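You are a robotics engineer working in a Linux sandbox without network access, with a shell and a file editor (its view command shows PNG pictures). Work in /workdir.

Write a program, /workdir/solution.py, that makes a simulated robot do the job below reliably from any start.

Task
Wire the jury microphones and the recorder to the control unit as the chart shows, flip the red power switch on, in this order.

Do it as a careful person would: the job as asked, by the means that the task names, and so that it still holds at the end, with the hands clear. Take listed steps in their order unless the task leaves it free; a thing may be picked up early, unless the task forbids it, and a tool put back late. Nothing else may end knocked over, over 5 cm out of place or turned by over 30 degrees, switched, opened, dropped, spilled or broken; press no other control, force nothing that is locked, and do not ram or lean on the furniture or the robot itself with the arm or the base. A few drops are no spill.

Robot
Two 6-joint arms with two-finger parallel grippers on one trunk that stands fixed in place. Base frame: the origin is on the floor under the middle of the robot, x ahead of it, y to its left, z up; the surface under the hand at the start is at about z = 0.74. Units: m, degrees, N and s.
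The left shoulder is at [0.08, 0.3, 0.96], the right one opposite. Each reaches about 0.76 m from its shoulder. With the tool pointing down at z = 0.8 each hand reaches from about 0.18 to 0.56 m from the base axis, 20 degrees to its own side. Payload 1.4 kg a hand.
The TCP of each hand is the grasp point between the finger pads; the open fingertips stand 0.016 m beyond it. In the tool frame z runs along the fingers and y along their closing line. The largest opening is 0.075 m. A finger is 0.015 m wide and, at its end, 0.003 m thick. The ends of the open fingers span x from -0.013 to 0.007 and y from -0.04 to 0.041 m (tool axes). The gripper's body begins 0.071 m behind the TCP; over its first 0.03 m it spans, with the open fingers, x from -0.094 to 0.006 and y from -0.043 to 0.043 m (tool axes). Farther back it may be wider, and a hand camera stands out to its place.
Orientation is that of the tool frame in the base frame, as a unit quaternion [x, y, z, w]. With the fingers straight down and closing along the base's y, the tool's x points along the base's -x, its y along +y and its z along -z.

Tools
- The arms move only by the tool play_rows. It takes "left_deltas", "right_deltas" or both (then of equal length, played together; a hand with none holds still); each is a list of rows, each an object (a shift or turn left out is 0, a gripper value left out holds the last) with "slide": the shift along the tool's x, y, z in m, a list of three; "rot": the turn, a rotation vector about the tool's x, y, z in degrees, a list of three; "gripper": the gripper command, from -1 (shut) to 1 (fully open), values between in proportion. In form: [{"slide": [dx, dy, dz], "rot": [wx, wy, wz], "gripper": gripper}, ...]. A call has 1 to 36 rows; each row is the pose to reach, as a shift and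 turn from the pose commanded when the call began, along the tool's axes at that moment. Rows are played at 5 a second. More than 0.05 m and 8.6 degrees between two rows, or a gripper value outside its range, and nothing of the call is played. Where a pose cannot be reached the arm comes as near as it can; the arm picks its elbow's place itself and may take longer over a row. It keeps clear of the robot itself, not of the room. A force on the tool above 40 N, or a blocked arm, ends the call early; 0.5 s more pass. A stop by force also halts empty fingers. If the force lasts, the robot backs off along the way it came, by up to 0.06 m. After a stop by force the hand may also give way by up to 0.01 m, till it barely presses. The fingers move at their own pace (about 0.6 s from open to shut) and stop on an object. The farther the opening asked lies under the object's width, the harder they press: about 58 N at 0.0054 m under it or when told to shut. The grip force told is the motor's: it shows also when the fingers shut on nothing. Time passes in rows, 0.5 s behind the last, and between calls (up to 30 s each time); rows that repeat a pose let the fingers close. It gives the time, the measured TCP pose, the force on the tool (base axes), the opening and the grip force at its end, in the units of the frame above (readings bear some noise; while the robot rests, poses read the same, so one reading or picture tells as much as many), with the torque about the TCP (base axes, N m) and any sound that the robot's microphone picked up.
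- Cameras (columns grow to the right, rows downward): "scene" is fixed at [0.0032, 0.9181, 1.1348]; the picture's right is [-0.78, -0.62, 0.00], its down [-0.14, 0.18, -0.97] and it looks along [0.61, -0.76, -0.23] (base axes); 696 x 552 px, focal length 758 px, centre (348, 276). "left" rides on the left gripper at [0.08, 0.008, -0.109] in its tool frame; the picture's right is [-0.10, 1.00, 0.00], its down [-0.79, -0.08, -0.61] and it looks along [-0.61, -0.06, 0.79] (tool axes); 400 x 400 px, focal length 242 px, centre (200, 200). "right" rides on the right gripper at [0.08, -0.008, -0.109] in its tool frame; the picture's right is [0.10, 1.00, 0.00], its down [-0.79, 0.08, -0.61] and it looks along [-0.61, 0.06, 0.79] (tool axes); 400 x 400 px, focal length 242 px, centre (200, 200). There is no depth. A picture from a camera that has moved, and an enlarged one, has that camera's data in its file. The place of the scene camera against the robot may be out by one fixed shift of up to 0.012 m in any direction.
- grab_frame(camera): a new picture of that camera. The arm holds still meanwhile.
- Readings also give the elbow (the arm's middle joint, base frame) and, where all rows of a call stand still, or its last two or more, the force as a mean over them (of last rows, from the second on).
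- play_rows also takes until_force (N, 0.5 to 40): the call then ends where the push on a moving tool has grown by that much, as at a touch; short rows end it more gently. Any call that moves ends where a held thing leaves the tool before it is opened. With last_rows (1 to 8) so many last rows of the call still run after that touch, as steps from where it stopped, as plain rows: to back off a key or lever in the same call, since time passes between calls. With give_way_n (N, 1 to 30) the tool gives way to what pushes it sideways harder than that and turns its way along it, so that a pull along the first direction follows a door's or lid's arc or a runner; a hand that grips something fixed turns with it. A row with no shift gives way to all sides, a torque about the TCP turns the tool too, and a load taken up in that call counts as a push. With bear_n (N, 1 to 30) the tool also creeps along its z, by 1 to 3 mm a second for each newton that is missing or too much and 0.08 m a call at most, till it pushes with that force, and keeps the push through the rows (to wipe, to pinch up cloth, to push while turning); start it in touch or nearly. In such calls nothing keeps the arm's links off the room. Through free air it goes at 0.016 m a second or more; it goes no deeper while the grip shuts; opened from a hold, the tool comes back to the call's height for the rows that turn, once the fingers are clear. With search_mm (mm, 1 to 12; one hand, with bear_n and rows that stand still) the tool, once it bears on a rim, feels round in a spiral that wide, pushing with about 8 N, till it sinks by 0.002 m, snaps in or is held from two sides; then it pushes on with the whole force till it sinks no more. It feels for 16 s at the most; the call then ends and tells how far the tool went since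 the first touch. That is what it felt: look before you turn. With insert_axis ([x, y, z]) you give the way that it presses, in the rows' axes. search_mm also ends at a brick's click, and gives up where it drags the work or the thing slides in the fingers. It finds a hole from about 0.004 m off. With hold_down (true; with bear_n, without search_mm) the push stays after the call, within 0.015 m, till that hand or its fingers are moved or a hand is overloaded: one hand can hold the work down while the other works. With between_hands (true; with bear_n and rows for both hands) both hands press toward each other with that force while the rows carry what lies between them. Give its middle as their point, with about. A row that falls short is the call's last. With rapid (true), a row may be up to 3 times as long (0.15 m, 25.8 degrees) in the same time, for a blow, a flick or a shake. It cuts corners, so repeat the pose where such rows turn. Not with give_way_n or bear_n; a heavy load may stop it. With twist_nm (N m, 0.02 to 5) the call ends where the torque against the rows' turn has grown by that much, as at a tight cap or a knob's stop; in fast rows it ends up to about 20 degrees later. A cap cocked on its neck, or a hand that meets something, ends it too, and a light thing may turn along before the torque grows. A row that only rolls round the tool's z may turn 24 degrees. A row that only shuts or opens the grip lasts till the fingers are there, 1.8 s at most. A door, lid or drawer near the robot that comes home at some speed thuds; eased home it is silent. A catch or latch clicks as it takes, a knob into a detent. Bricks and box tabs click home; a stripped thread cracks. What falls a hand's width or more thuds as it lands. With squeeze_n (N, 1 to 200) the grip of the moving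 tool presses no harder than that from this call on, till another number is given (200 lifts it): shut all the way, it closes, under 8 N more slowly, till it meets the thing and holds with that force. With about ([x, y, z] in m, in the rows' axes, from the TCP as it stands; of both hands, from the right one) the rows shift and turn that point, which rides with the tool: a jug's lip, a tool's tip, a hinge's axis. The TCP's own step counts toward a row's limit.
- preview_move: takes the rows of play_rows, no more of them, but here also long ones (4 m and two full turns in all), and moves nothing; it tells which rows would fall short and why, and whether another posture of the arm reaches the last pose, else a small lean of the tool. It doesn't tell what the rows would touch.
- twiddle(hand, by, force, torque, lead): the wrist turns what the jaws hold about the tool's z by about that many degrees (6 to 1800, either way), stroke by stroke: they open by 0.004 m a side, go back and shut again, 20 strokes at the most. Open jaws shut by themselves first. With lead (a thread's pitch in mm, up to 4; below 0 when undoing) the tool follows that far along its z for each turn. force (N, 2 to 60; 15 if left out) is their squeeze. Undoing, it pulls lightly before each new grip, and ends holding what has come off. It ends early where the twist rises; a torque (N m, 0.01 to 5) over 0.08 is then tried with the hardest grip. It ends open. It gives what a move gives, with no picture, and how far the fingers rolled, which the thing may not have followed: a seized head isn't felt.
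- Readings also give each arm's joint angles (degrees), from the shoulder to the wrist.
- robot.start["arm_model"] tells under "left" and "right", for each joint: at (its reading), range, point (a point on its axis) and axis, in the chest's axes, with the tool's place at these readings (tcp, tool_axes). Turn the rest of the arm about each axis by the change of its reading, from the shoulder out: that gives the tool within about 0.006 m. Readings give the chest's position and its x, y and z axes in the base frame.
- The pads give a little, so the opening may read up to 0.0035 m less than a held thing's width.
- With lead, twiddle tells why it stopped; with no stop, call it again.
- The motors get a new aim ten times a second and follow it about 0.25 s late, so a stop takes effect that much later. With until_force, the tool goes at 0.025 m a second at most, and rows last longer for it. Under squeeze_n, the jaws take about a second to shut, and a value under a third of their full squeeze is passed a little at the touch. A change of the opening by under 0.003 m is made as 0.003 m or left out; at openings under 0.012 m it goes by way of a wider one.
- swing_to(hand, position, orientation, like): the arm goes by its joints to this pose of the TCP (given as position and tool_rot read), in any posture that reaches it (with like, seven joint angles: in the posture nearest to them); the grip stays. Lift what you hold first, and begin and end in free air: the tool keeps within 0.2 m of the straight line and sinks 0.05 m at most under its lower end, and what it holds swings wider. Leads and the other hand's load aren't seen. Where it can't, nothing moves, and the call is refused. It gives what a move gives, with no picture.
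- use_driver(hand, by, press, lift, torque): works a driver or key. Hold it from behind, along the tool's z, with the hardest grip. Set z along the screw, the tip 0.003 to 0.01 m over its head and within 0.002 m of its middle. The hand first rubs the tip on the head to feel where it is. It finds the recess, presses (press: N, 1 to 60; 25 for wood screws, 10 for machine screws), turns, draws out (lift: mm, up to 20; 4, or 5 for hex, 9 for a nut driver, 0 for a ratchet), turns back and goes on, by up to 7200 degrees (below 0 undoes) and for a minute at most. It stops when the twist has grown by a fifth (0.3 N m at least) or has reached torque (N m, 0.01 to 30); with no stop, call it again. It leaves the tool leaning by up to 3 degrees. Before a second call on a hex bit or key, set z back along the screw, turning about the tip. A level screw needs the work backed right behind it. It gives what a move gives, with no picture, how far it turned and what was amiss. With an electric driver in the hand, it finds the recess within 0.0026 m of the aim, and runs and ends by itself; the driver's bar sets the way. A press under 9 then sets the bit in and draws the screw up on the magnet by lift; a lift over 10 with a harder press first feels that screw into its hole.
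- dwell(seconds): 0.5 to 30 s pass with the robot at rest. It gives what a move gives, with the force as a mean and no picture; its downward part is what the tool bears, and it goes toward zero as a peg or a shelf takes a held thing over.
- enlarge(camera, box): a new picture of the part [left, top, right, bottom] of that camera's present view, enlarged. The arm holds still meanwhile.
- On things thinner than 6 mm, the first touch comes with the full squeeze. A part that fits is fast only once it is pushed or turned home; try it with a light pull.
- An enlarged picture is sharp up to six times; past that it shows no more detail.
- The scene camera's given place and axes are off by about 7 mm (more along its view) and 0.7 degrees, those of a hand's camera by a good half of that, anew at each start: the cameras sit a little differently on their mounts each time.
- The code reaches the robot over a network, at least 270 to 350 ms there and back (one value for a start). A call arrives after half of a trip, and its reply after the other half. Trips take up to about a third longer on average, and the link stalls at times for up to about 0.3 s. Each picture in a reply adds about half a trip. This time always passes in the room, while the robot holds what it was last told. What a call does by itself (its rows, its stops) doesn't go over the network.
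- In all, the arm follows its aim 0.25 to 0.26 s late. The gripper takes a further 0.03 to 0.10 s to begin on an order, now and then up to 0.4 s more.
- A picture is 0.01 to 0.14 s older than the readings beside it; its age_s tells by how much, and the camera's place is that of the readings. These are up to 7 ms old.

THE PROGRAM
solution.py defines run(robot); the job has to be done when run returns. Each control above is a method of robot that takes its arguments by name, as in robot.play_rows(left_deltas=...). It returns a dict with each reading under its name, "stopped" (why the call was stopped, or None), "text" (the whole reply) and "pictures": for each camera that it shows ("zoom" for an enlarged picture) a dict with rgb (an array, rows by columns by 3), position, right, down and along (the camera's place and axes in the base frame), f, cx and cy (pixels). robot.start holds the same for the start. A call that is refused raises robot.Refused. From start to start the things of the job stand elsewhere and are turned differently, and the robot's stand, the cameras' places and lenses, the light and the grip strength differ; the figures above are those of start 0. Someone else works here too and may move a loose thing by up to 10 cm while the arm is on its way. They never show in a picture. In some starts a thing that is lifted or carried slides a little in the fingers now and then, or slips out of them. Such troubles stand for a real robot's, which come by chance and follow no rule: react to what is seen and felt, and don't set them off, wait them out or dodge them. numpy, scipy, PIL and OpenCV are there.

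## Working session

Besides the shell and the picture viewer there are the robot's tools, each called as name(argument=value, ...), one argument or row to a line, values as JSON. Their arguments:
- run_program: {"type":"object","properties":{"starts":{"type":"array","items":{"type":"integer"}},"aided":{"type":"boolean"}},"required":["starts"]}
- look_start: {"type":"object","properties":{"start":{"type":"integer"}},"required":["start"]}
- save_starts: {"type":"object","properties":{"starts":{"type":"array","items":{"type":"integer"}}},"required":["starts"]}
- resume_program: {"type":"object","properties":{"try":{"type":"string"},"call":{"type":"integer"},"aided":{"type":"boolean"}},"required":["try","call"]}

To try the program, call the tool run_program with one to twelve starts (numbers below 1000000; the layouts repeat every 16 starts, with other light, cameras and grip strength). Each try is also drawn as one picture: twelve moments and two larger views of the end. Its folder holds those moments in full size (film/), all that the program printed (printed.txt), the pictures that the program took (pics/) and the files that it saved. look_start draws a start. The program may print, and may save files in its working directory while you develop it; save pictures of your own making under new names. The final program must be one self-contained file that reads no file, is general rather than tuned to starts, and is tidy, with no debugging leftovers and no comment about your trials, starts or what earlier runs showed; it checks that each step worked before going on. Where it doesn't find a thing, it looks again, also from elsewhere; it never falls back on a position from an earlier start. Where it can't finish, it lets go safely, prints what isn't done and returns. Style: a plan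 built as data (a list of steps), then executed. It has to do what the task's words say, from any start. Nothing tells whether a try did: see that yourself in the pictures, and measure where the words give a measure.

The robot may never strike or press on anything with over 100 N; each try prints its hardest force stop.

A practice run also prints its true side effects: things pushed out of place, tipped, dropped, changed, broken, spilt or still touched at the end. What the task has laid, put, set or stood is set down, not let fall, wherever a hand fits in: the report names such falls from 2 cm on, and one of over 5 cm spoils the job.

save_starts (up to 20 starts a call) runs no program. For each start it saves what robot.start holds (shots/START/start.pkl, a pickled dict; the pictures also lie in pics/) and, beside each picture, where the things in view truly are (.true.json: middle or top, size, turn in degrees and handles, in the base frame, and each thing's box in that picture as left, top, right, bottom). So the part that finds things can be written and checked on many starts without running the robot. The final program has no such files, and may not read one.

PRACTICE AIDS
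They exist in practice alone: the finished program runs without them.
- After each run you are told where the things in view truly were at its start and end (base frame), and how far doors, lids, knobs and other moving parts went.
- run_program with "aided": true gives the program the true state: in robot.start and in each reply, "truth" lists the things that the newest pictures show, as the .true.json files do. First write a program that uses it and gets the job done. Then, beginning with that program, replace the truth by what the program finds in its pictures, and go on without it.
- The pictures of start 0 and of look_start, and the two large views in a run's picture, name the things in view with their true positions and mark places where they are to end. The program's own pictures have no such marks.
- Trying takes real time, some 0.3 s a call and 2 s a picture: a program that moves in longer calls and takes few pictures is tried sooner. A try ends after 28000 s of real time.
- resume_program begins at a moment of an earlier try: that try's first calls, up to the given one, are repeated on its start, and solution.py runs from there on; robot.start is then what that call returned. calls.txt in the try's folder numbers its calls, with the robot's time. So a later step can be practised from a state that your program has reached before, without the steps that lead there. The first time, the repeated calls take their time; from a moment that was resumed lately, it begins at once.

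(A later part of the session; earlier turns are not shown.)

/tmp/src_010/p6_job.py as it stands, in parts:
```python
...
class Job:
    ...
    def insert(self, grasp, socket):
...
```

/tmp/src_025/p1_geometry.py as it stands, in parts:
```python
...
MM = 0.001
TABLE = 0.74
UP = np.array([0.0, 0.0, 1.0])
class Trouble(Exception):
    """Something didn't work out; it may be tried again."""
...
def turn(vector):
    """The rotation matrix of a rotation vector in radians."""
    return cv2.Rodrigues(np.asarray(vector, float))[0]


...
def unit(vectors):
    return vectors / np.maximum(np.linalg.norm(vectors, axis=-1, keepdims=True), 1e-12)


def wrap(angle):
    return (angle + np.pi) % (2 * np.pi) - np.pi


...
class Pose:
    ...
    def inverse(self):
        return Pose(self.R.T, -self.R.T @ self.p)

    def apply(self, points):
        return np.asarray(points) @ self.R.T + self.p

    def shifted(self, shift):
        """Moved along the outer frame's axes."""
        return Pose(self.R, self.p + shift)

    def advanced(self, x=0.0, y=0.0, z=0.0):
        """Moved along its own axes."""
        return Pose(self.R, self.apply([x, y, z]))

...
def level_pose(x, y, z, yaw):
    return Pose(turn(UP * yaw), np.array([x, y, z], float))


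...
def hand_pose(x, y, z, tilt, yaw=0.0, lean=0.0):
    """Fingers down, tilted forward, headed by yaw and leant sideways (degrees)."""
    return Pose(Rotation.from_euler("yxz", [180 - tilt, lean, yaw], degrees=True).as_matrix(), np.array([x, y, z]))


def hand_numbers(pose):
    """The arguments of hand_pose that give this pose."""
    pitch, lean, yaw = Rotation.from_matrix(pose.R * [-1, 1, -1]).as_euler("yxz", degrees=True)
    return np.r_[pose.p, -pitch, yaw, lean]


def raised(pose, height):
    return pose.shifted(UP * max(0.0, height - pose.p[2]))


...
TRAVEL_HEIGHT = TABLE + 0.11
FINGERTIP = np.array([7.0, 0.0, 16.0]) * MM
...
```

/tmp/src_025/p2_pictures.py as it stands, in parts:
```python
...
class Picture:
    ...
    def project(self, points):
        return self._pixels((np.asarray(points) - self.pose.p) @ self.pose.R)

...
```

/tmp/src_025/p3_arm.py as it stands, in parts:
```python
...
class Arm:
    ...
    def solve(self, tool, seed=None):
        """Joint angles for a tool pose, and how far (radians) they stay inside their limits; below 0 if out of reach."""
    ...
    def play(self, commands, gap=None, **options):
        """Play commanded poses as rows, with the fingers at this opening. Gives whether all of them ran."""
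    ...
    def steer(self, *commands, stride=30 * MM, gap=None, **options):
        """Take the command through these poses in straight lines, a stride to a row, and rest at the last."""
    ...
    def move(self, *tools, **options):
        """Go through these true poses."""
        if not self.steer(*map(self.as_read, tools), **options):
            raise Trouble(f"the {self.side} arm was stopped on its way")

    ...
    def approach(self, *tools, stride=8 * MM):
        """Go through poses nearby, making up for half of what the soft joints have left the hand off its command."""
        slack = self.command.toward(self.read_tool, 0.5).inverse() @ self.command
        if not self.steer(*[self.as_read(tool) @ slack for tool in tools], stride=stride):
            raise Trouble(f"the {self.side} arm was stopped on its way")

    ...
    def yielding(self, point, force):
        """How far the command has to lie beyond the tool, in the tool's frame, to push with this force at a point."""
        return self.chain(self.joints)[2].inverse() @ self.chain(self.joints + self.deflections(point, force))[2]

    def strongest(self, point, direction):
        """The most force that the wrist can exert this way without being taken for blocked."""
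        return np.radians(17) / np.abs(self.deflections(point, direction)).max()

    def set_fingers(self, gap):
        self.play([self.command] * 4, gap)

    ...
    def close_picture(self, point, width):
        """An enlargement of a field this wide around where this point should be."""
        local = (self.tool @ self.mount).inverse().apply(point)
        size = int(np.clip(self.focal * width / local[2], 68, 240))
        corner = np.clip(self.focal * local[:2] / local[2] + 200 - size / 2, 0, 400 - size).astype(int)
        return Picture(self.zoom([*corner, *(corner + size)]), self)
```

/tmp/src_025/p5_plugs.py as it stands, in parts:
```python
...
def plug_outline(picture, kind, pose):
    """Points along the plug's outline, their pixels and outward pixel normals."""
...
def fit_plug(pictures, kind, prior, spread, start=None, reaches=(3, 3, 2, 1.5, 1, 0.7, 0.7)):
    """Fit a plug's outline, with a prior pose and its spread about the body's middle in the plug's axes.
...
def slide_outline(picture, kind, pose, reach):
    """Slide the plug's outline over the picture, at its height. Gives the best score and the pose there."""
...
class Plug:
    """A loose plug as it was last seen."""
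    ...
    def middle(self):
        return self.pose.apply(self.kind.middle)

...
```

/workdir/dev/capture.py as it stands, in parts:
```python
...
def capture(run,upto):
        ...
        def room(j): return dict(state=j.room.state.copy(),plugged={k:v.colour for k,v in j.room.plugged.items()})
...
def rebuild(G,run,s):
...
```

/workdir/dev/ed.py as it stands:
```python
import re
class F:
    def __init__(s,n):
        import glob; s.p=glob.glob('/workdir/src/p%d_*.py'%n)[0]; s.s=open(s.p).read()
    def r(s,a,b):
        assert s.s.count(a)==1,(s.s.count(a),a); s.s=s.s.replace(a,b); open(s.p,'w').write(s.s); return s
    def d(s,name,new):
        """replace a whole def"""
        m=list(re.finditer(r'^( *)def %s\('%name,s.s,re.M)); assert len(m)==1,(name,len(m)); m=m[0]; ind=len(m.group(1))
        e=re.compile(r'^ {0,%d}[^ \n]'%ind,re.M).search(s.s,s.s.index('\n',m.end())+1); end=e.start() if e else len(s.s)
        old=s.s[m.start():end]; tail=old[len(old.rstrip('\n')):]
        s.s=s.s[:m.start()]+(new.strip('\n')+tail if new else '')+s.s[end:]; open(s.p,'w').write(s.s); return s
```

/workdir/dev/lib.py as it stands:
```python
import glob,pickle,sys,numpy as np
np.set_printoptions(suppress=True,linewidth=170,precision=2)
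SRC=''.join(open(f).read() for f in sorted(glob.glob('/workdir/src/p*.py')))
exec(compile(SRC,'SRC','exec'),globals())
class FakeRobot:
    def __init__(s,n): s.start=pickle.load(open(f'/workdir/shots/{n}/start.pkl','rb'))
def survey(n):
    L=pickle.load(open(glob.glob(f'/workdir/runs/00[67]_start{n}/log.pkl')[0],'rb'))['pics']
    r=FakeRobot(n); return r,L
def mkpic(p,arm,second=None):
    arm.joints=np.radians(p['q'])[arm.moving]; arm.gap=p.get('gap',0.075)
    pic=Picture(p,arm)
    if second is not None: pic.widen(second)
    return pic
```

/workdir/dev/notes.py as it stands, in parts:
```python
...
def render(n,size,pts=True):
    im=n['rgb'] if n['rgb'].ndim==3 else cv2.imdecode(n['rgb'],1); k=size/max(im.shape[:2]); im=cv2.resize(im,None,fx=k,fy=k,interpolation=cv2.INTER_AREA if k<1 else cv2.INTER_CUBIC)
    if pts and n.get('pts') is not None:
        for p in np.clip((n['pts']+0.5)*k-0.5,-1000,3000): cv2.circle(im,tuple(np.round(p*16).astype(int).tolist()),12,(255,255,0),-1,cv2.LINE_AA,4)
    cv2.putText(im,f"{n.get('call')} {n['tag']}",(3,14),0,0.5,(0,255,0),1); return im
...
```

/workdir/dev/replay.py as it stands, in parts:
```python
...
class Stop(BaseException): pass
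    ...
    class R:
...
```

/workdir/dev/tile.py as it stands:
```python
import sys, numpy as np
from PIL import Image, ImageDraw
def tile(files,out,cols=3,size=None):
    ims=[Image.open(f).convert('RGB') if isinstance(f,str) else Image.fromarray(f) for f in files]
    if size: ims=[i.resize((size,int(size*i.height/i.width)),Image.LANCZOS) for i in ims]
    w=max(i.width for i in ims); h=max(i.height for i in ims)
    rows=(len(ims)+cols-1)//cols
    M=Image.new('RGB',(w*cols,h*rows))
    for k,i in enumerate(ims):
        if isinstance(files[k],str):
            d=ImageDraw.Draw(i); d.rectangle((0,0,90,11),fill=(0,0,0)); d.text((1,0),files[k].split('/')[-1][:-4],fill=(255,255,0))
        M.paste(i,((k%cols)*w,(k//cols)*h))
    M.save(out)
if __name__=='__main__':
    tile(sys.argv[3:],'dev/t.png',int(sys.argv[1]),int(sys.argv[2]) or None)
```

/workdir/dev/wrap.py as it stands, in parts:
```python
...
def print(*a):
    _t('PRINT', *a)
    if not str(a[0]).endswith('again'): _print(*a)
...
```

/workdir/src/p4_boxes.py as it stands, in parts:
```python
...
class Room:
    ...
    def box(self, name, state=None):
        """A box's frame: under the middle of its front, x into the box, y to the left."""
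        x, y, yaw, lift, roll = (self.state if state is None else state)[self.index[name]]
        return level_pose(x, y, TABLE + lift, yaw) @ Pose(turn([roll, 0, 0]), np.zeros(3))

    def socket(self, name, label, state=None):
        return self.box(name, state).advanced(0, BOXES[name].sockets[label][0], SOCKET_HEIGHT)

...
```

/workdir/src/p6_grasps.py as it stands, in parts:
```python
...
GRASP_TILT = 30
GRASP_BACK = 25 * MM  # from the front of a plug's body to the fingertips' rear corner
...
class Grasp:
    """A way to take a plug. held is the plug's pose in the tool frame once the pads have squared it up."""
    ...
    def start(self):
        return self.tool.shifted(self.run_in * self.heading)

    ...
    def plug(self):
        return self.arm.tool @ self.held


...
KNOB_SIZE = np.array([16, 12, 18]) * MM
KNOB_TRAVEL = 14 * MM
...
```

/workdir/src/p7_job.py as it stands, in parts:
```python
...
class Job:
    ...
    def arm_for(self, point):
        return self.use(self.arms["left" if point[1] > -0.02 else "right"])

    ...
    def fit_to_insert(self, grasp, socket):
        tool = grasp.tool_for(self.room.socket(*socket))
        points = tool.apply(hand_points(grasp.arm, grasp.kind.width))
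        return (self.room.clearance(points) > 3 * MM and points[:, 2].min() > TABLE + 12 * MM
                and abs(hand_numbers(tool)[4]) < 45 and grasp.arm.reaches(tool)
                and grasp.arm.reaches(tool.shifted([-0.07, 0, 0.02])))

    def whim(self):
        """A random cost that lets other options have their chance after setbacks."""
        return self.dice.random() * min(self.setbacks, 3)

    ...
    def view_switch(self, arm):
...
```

View /workdir/dev/t.png

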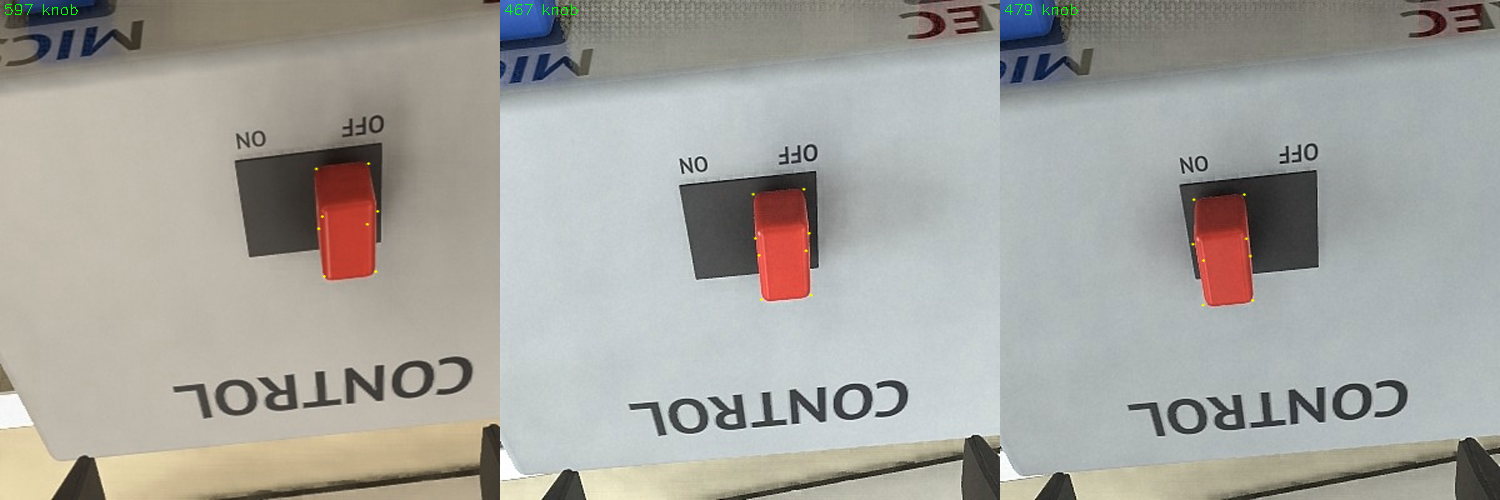

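```bash
cd /workdir && export OMP_NUM_THREADS=1 OPENBLAS_NUM_THREADS=1 && python - <<'E'
import sys; sys.path.insert(0,'dev')
from ed import F
F(3).r('''    PLAY = np.radians(0.165)''','''    ELBOW, LEAST_BEND = 2, np.radians(21)
    PLAY = np.radians(0.165)''')
F(3).d('reaches','''
    def reaches(self, tool):
        """Whether the arm takes this pose, and the one above it, with some room to spare."""
        seed = self.home + self.errors[:6]
        seed[-1] = self.sign * np.radians(np.clip(hand_numbers(tool)[4], -100, 100))
        solutions = (self.solve(pose, seed) for pose in (tool, raised(tool, TRAVEL_HEIGHT)))
        return all(margin > np.radians(3) + np.abs(self.errors[3:6]).max() and joints[self.ELBOW] > 1.2 * self.LEAST_BEND
                   for joints, margin in solutions)

    def within_reach(self, commands):
        """These commands, each drawn toward the shoulder as far as it takes to keep the elbow bent."""
        seed, pull = self.joints, 0.0
        for command in commands:
            inward = unit((self.points[0] - command.p) * [1, 1, 0])
            for pull in max(0.0, pull - 9 * MM) + np.arange(0, 16, 3) * MM:
                joints, margin = self.solve(command.shifted(pull * inward), seed)
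                if joints[self.ELBOW] > self.LEAST_BEND:
                    break
            seed = joints if margin > 0 else seed
            yield command.shifted(pull * inward)
''')
F(3).r('''            last = numbers
        return self.play(rows + rows[-1:], gap, **options)''','''            last = numbers
        rows = list(self.within_reach(rows))
        return self.play(rows + rows[-1:], gap)''')
F(3).r('''    def steer(self, *commands, stride=30 * MM, gap=None, **options):''','''    def steer(self, *commands, stride=30 * MM, gap=None):''')
F(3).r('''    def play(self, commands, gap=None, **options):''','''    def play(self, commands, gap=None):''')
F(3).r('''rows}, **options)''','''rows})''')
E
grep -n "until_force\|squeeze\|options)" src/*; python dev/notes.py 25:67 4 400 _plug map 480-512; cat dev/replay.py
```

```text
src/p3_arm.py:150:    def move(self, *tools, **options):
src/p3_arm.py:152:        if not self.steer(*map(self.as_read, tools), **options):
"""Replays a logged run through its own solution.py, with hooks."""
import sys,os,tempfile,pickle,io,contextlib; sys.path.insert(0,'/workdir/dev')
from notes import folder,load
class Stop(BaseException): pass
def replay(run,hooks,upto=10**9):
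    D=load(run); G={'__name__':'sol'}; exec(compile(open(folder(run)+'/solution.py').read(),'sol','exec'),G)
    class R:
        start=D['start']; n=0
        class Refused(Exception): pass
        def __getattr__(s,name):
            def f(**kw):
                if R.n>=min(upto,len(D['log'])): raise Stop
                nm,k,out=D['log'][R.n]; R.n+=1; assert nm==name,(R.n,nm,name)
                return out
            return f
    hooks(G,R); here=os.getcwd(); os.chdir(tempfile.mkdtemp())
    try:
        with contextlib.redirect_stdout(io.StringIO()): G['_run'](R())
    except Stop: pass
    finally: os.chdir(here)
```

View /workdir/dev/t.png

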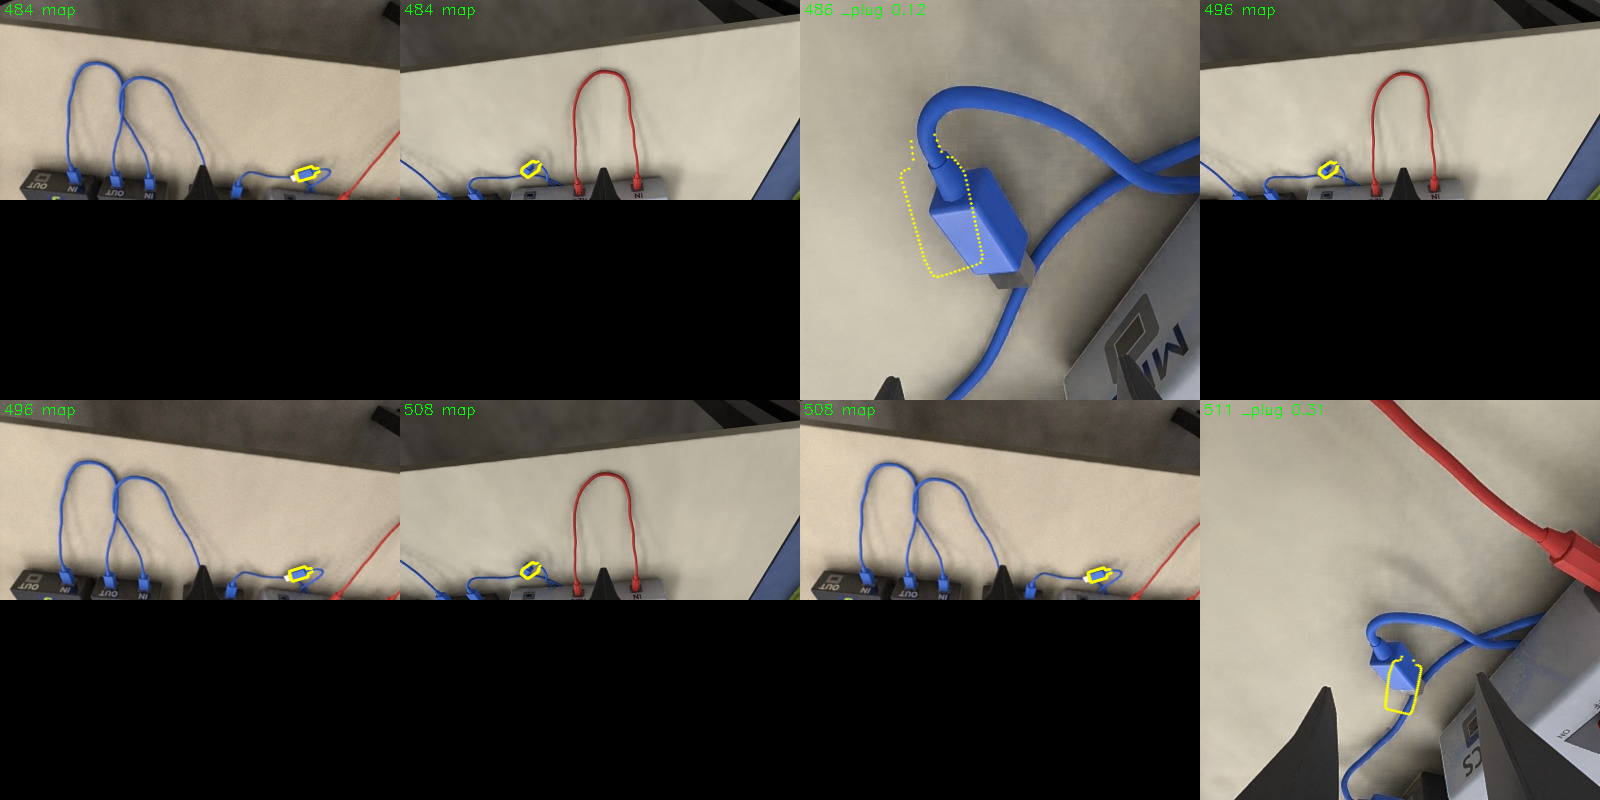

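```bash
cd /workdir/dev && export OMP_NUM_THREADS=1 OPENBLAS_NUM_THREADS=1 && time python capture.py 25:67:640; grep -n "^ *[0-9]*\.\|plug" ../runs/025_start67/*.txt | grep -v trace | head -20; ls ../runs/025_start67
```

```text
25:67:640 53
calls.txt
film
film.png
log.pkl
pics
printed.txt
solution.py
trace.txt
real	1m1.979s
user	1m0.750s
sys	0m0.212s
```

```bash
cd /workdir && export OMP_NUM_THREADS=1 OPENBLAS_NUM_THREADS=1 && python - <<'E'
import sys; sys.path.insert(0,'dev')
from ed import F
F(5).r('''        return np.degrees(wrap(2 * np.arctan2(self.pose.R[2, 1], self.pose.R[2, 2])) / 2)

''','''        return np.degrees(wrap(2 * np.arctan2(self.pose.R[2, 1], self.pose.R[2, 2])) / 2)

    @property
    def pitch(self):
        """How far it is propped up with its tip down, in degrees; zero if it is about level."""
        pitch = np.degrees(np.arcsin(-self.pose.R[2, 0]))
        return pitch * (abs(pitch) > 8)


def measure_plug(picture, plug, reach):
    """Fit a loose plug to a close picture. It is first tried as lying on the table, unless it was clearly raised."""
    pose, kind = plug.pose, plug.kind
    if plug.middle[2] < TABLE + kind.height / 2 + 4 * MM and not plug.pitch:
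        level = level_pose(*plug.middle[:2], TABLE + kind.height / 2, pose.yaw)
        pose = Pose(level.R @ turn([np.radians(plug.roll), 0, 0]), level.p).advanced(*-kind.middle)
    if reach:
        pose = slide_outline(picture, kind, pose, reach)[1]
    pose, agreed = fit_plug([picture], kind, pose, np.r_[10 * MM, 10 * MM, 2 * MM, np.radians([8, 4, 15])])
    if agreed < 0.65:
        propped, better = fit_propped(picture, plug, max(reach, 8 * MM))
        if better > agreed + 0.15:
            pose, agreed = propped, better
    if agreed < 0.5:
        raise Trouble("the plug isn't where it was")
    return Plug(kind, pose, agreed)


def fit_propped(picture, plug, reach):
    """Fit a plug that its cable holds pitched or rolled, by trying many attitudes. Gives the same as fit_plug."""
    kind, guesses = plug.kind, []
    rolls = (0,) if kind.width == kind.height else (0, -25, 25, -50, 50)
    for roll, pitch, yaw in itertools.product(rolls, (-15, 0, 15, 30, 45), np.degrees(plug.pose.yaw) + np.arange(-30, 31, 15)):
        pose = Pose(Rotation.from_euler("xyz", [roll, pitch, yaw], degrees=True).as_matrix(), plug.middle).advanced(*-kind.middle)
        lowest = pose.apply(np.vstack([kind.body, kind.metal, kind.relief]))[:, 2].min()
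        guesses.append(slide_outline(picture, kind, pose.shifted(UP * (TABLE + MM - lowest)), reach))
    spread = np.r_[4 * MM, 4 * MM, 3 * MM, np.radians([12, 8, 10])]
    return max((fit_plug([picture], kind, pose, spread) for _, pose in sorted(guesses, key=lambda guess: -guess[0])[:12]),
               key=lambda fit: fit[1])

''')
F(7).d('measure_plug','')
f=F(7)
f.r('plug = self.measure_plug(plug, above, 20 * MM)','plug = measure_plug(above, plug, 20 * MM)')
f.r('self.measure_plug(plug, arm.close_picture(plug.middle, 0.07), 0)','measure_plug(arm.close_picture(plug.middle, 0.07), plug, 0)')
f.r('self.measure_plug(plug, picture, 20 * MM)','measure_plug(picture, plug, 20 * MM)')
E
cat > dev/proptest.py <<'E'
import sys,time; sys.path.insert(0,'/workdir/dev')
from lib import *
from capture import capture,rebuild
from notes import render
from tile import tile
G=globals(); ims=[]
run,upto=sys.argv[1].rsplit(':',1)
for s in capture(run,int(upto)):
    if s['tag'] in('above','near') and s['call']>=int(sys.argv[2]):
        job,pics,plugs=rebuild(G,run,s); t=time.time()
        try: p=measure_plug(pics[0],plugs[0],0.02*(s['tag']=='above'))
        except Trouble as e: print(s['call'],e); p=Plug(plugs[0].kind,*fit_propped(pics[0],plugs[0],0.02))
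        print(s['call'],s['tag'],'%.2f'%p.score,p.middle*1000,Rotation.from_matrix(p.pose.R).as_euler('xyz',degrees=True),'%.1fs'%(time.time()-t))
        ims.append(render(dict(rgb=pics[0].rgb.astype(np.uint8),tag='%.2f'%p.score,call=s['call'],pts=np.vstack([plug_outline(pics[0],p.kind,p.pose)[1],pics[0].project(p.pose.apply(p.kind.metal))])),400))
tile(ims[:12],'/workdir/dev/t.png',4)
E
python dev/proptest.py 25:67:640 480
```

```text
486 above 1.00 [481.76  23.65 754.16] [ 23.32  15.73 -39.63] 0.8s
511 above 1.00 [481.96  22.22 752.13] [ 21.95  15.11 -39.45] 0.7s
524 above 1.00 [482.3   24.61 755.11] [ 24.22  15.97 -39.37] 0.8s
537 above 1.00 [481.94  23.92 753.57] [ 23.88  16.12 -39.6 ] 0.7s
562 above 1.00 [481.82  24.01 752.86] [ 22.13  16.05 -39.83] 0.7s
587 above 1.00 [482.14  24.34 753.45] [ 22.68  15.75 -39.48] 0.7s
600 above 1.00 [482.09  24.15 754.22] [ 22.83  15.69 -39.54] 0.7s
613 above 1.00 [481.48  23.12 752.1 ] [ 21.98  15.74 -39.71] 0.6s
626 above 1.00 [482.19  24.25 754.06] [ 23.38  15.96 -39.52] 0.7s
639 above 1.00 [482.13  23.59 753.5 ] [ 23.72  15.03 -39.49] 0.7s
```

View /workdir/dev/t.png

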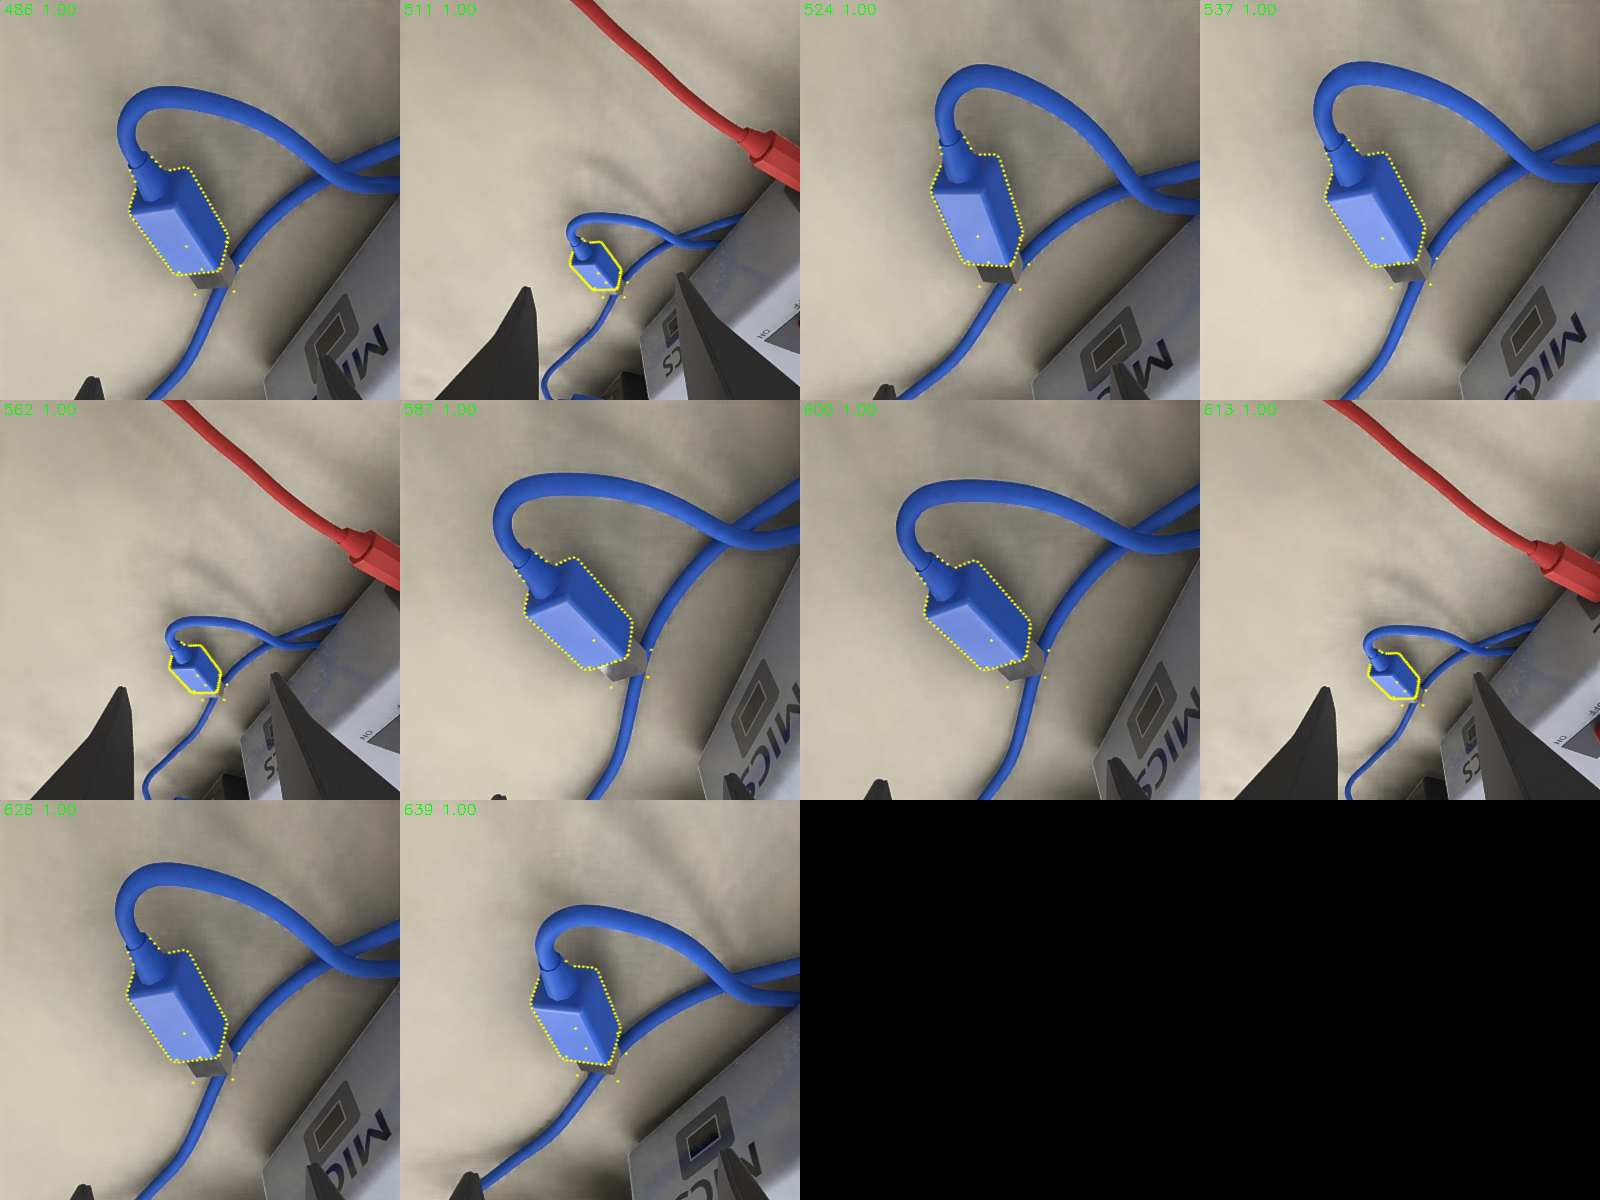

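```bash
cd /workdir && export OMP_NUM_THREADS=1 OPENBLAS_NUM_THREADS=1 && python - <<'E'
import sys; sys.path.insert(0,'dev')
from ed import F
F(6).d('make_grasp','''
def make_grasp(arm, plug, tilt, twist, lean, gap, floor):
    """The grasp with the hand at these angles to the plug, and its lower fingertip this high over the table."""
    backward = abs(twist) > 90
    tool = hand_pose(0, 0, 0, tilt, np.degrees(wrap(plug.pose.yaw + np.radians(twist))), lean)
    level = tool.R @ hand_pose(0, 0, 0, tilt).R.T
    squared = Pose(level @ turn([0, np.radians(-plug.pitch if backward else plug.pitch), 0]), plug.middle)
    height = TABLE + floor + (gap / 2 + 2 * MM) * abs(np.sin(np.radians(lean)))
    behind = squared.advanced(x=plug.kind.length / 2 - GRASP_BACK)
    corner = behind.advanced(z=-min(5.5 * MM, behind.p[2] - height)).p
    tool = tool.shifted(corner - tool.apply(FINGERTIP))
    lying = (squared @ level_pose(0, 0, 0, np.pi * backward)).advanced(*-plug.kind.middle)
    return Grasp(arm, plug.kind, tool, level[:, 2], gap, tool.inverse() @ lying)
''')
f=F(7)
f.r('''            cost = ((GRASP_TILT - tilt) / 15 + min(abs(twist), abs(twist - 180)) / 8 + (cant / 9) ** 2 + self.whim()
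                    + max(10 * (tilt < GRASP_TILT), 16 * (abs(twist) > 90)) - 3 * arm.sign * self.room.socket(*socket).p[1])
            roll = np.clip(plug.roll, -35, 35) * (abs(plug.roll) > 6)
            options.append((cost, arm, tilt, twist, cant + (roll if abs(twist) < 90 else -roll)))
''','''            way = 1 if abs(twist) < 90 else -1
            too_steep = GRASP_TILT - tilt - way * plug.pitch
            regrip = 16 if way < 0 else 10 * (too_steep > 7)
            cost = (abs(too_steep) / 15 + min(abs(twist), abs(twist - 180)) / 8 + (cant / 9) ** 2 + regrip + self.whim()
                    - 3 * arm.sign * self.room.socket(*socket).p[1])
            roll = np.clip(plug.roll, -35, 35) * (abs(plug.roll) > 6)
            options.append((cost, regrip, arm, tilt, twist, cant + way * roll))
''')
f.r("for cost, arm, tilt, twist, lean in sorted(","for cost, regrip, arm, tilt, twist, lean in sorted(")
f.r("if tilt == GRASP_TILT and abs(twist) < 90 and not self.fit_to_insert(grasp, socket):","if not regrip and not self.fit_to_insert(grasp, socket):")
f.d('switch_on','''
    def switch_on(self):
        """Grip the knob and slide it to ON, bearing down on it so that the unit stays put."""
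        arm = self.arm_for(self.room.box("control").p)
        knob, on = self.view_switch(arm)
        if on:
            return
        tools = [hand_pose(*knob.apply([-5 * MM, 0, 14 * MM]), tilt, np.degrees(knob.yaw)) for tilt in (20, 26, 32)]
        tool = next(filter(arm.reaches, tools), tools[-1])
        arm.move(tool.shifted(UP * 0.025), gap=KNOB_GAP)
        arm.approach(tool.shifted(UP * 8 * MM))
        arm.approach(tool, stride=4 * MM)
        if arm.tool.p[2] - tool.p[2] > 6 * MM:
            raise Trouble("a finger has come down on the knob")
        arm.set_fingers(0)
        start, slack, way, arm.clicked = arm.read_tool, arm.slack, -knob.R[:, 1], False
        for force in np.arange(3, arm.strongest(knob.p, way), 1.5):
            slid, clicked = (arm.read_tool.p - start.p) @ way, arm.clicked
            if slid - 0.4 * MM * force > KNOB_TRAVEL + 4 * MM or arm.gap < KNOB_SIZE[1] / 2:
                break
            load = arm.yielding(knob.p, force * way - max(0, force - 4) * (1 + self.setbacks / 2) * UP)
            if not arm.steer(start.shifted((slid + 2 * MM) * way) @ load @ slack, stride=10 * MM) or clicked:
                break
        arm.steer(arm.read_tool @ slack, stride=15 * MM)
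        arm.set_fingers(KNOB_GAP)
        arm.move(arm.tool.shifted(UP * 0.03), stride=15 * MM)
        if not self.view_switch(arm)[1]:
            raise Trouble("the switch isn't at ON")
''')
F(6).r("KNOB_TRAVEL = 14 * MM\n","KNOB_TRAVEL = 14 * MM\nKNOB_GAP = 50 * MM\n")
E
cat src/p8*; grep -n "setbacks\|regrips" src/*
```

```text
# ---------------------------------------------------------------------- plan

LEADS = [
    ("red", ("recorder", "IN"), ("control", "REC")),
    ("blue", ("microphone 2", "OUT"), ("microphone 3", "IN")),
    ("blue", ("microphone 1", "OUT"), ("microphone 2", "IN")),
    ("blue", ("control", "MICS"), ("microphone 1", "IN")),
]

PLAN = [
    ("calibrate the left hand", Job.calibrate_hand, ("left",)),
    ("find the recorder and the control unit", Job.find_boxes, ("left", ["recorder", "control"])),
    ("calibrate the right hand", Job.calibrate_hand, ("right",)),
    ("find the microphones", Job.find_boxes, ("right", ["microphone 1", "microphone 2", "microphone 3"])),
    ("measure from the right", Job.measure_boxes, ("right", ["microphone 3", "microphone 2", "microphone 1"])),
    ("measure from the left", Job.measure_boxes, ("left", ["recorder", "control", "microphone 1"])),
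    *[(f"join {' '.join(left)} to {' '.join(right)}", Job.connect, (colour, left, right)) for colour, left, right in LEADS],
    ("check the wiring", Job.check_wiring, ()),
    ("flip the power switch on", Job.switch_on, ()),
]


def run(robot):
    job = Job(robot)
    for number, (title, step, arguments) in enumerate(PLAN):
        try:
            step(job, *arguments)
        except (Trouble, robot.Refused) as trouble:
            print(f"Could not {title}: {trouble}")
            print("Not done: " + "; ".join(title for title, *_ in PLAN[number:]))
            job.let_go()
            break
    job.park()
src/p7_job.py:16:        self.setbacks = self.regrips = 0
src/p7_job.py:131:        self.setbacks = self.regrips = 0
src/p7_job.py:136:                for name, _ in (left, right) * (self.setbacks > 0):
src/p7_job.py:150:                self.setbacks += 1
src/p7_job.py:179:        plug, socket, self.mate = options[self.setbacks // 4 % 2]
src/p7_job.py:195:        grasp = self.pick(plug, socket) if self.setbacks % 4 != 2 or plug.anchor is not None else None
src/p7_job.py:201:            self.regrips += 1
src/p7_job.py:202:            if self.regrips > 2:
src/p7_job.py:234:        self.setbacks = self.regrips = 0
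src/p7_job.py:278:        """A random cost that lets other options have their chance after setbacks."""
src/p7_job.py:279:        return self.dice.random() * min(self.setbacks, 3)
src/p7_job.py:596:            load = arm.yielding(knob.p, force * way - max(0, force - 4) * (1 + self.setbacks / 2) * UP)
```

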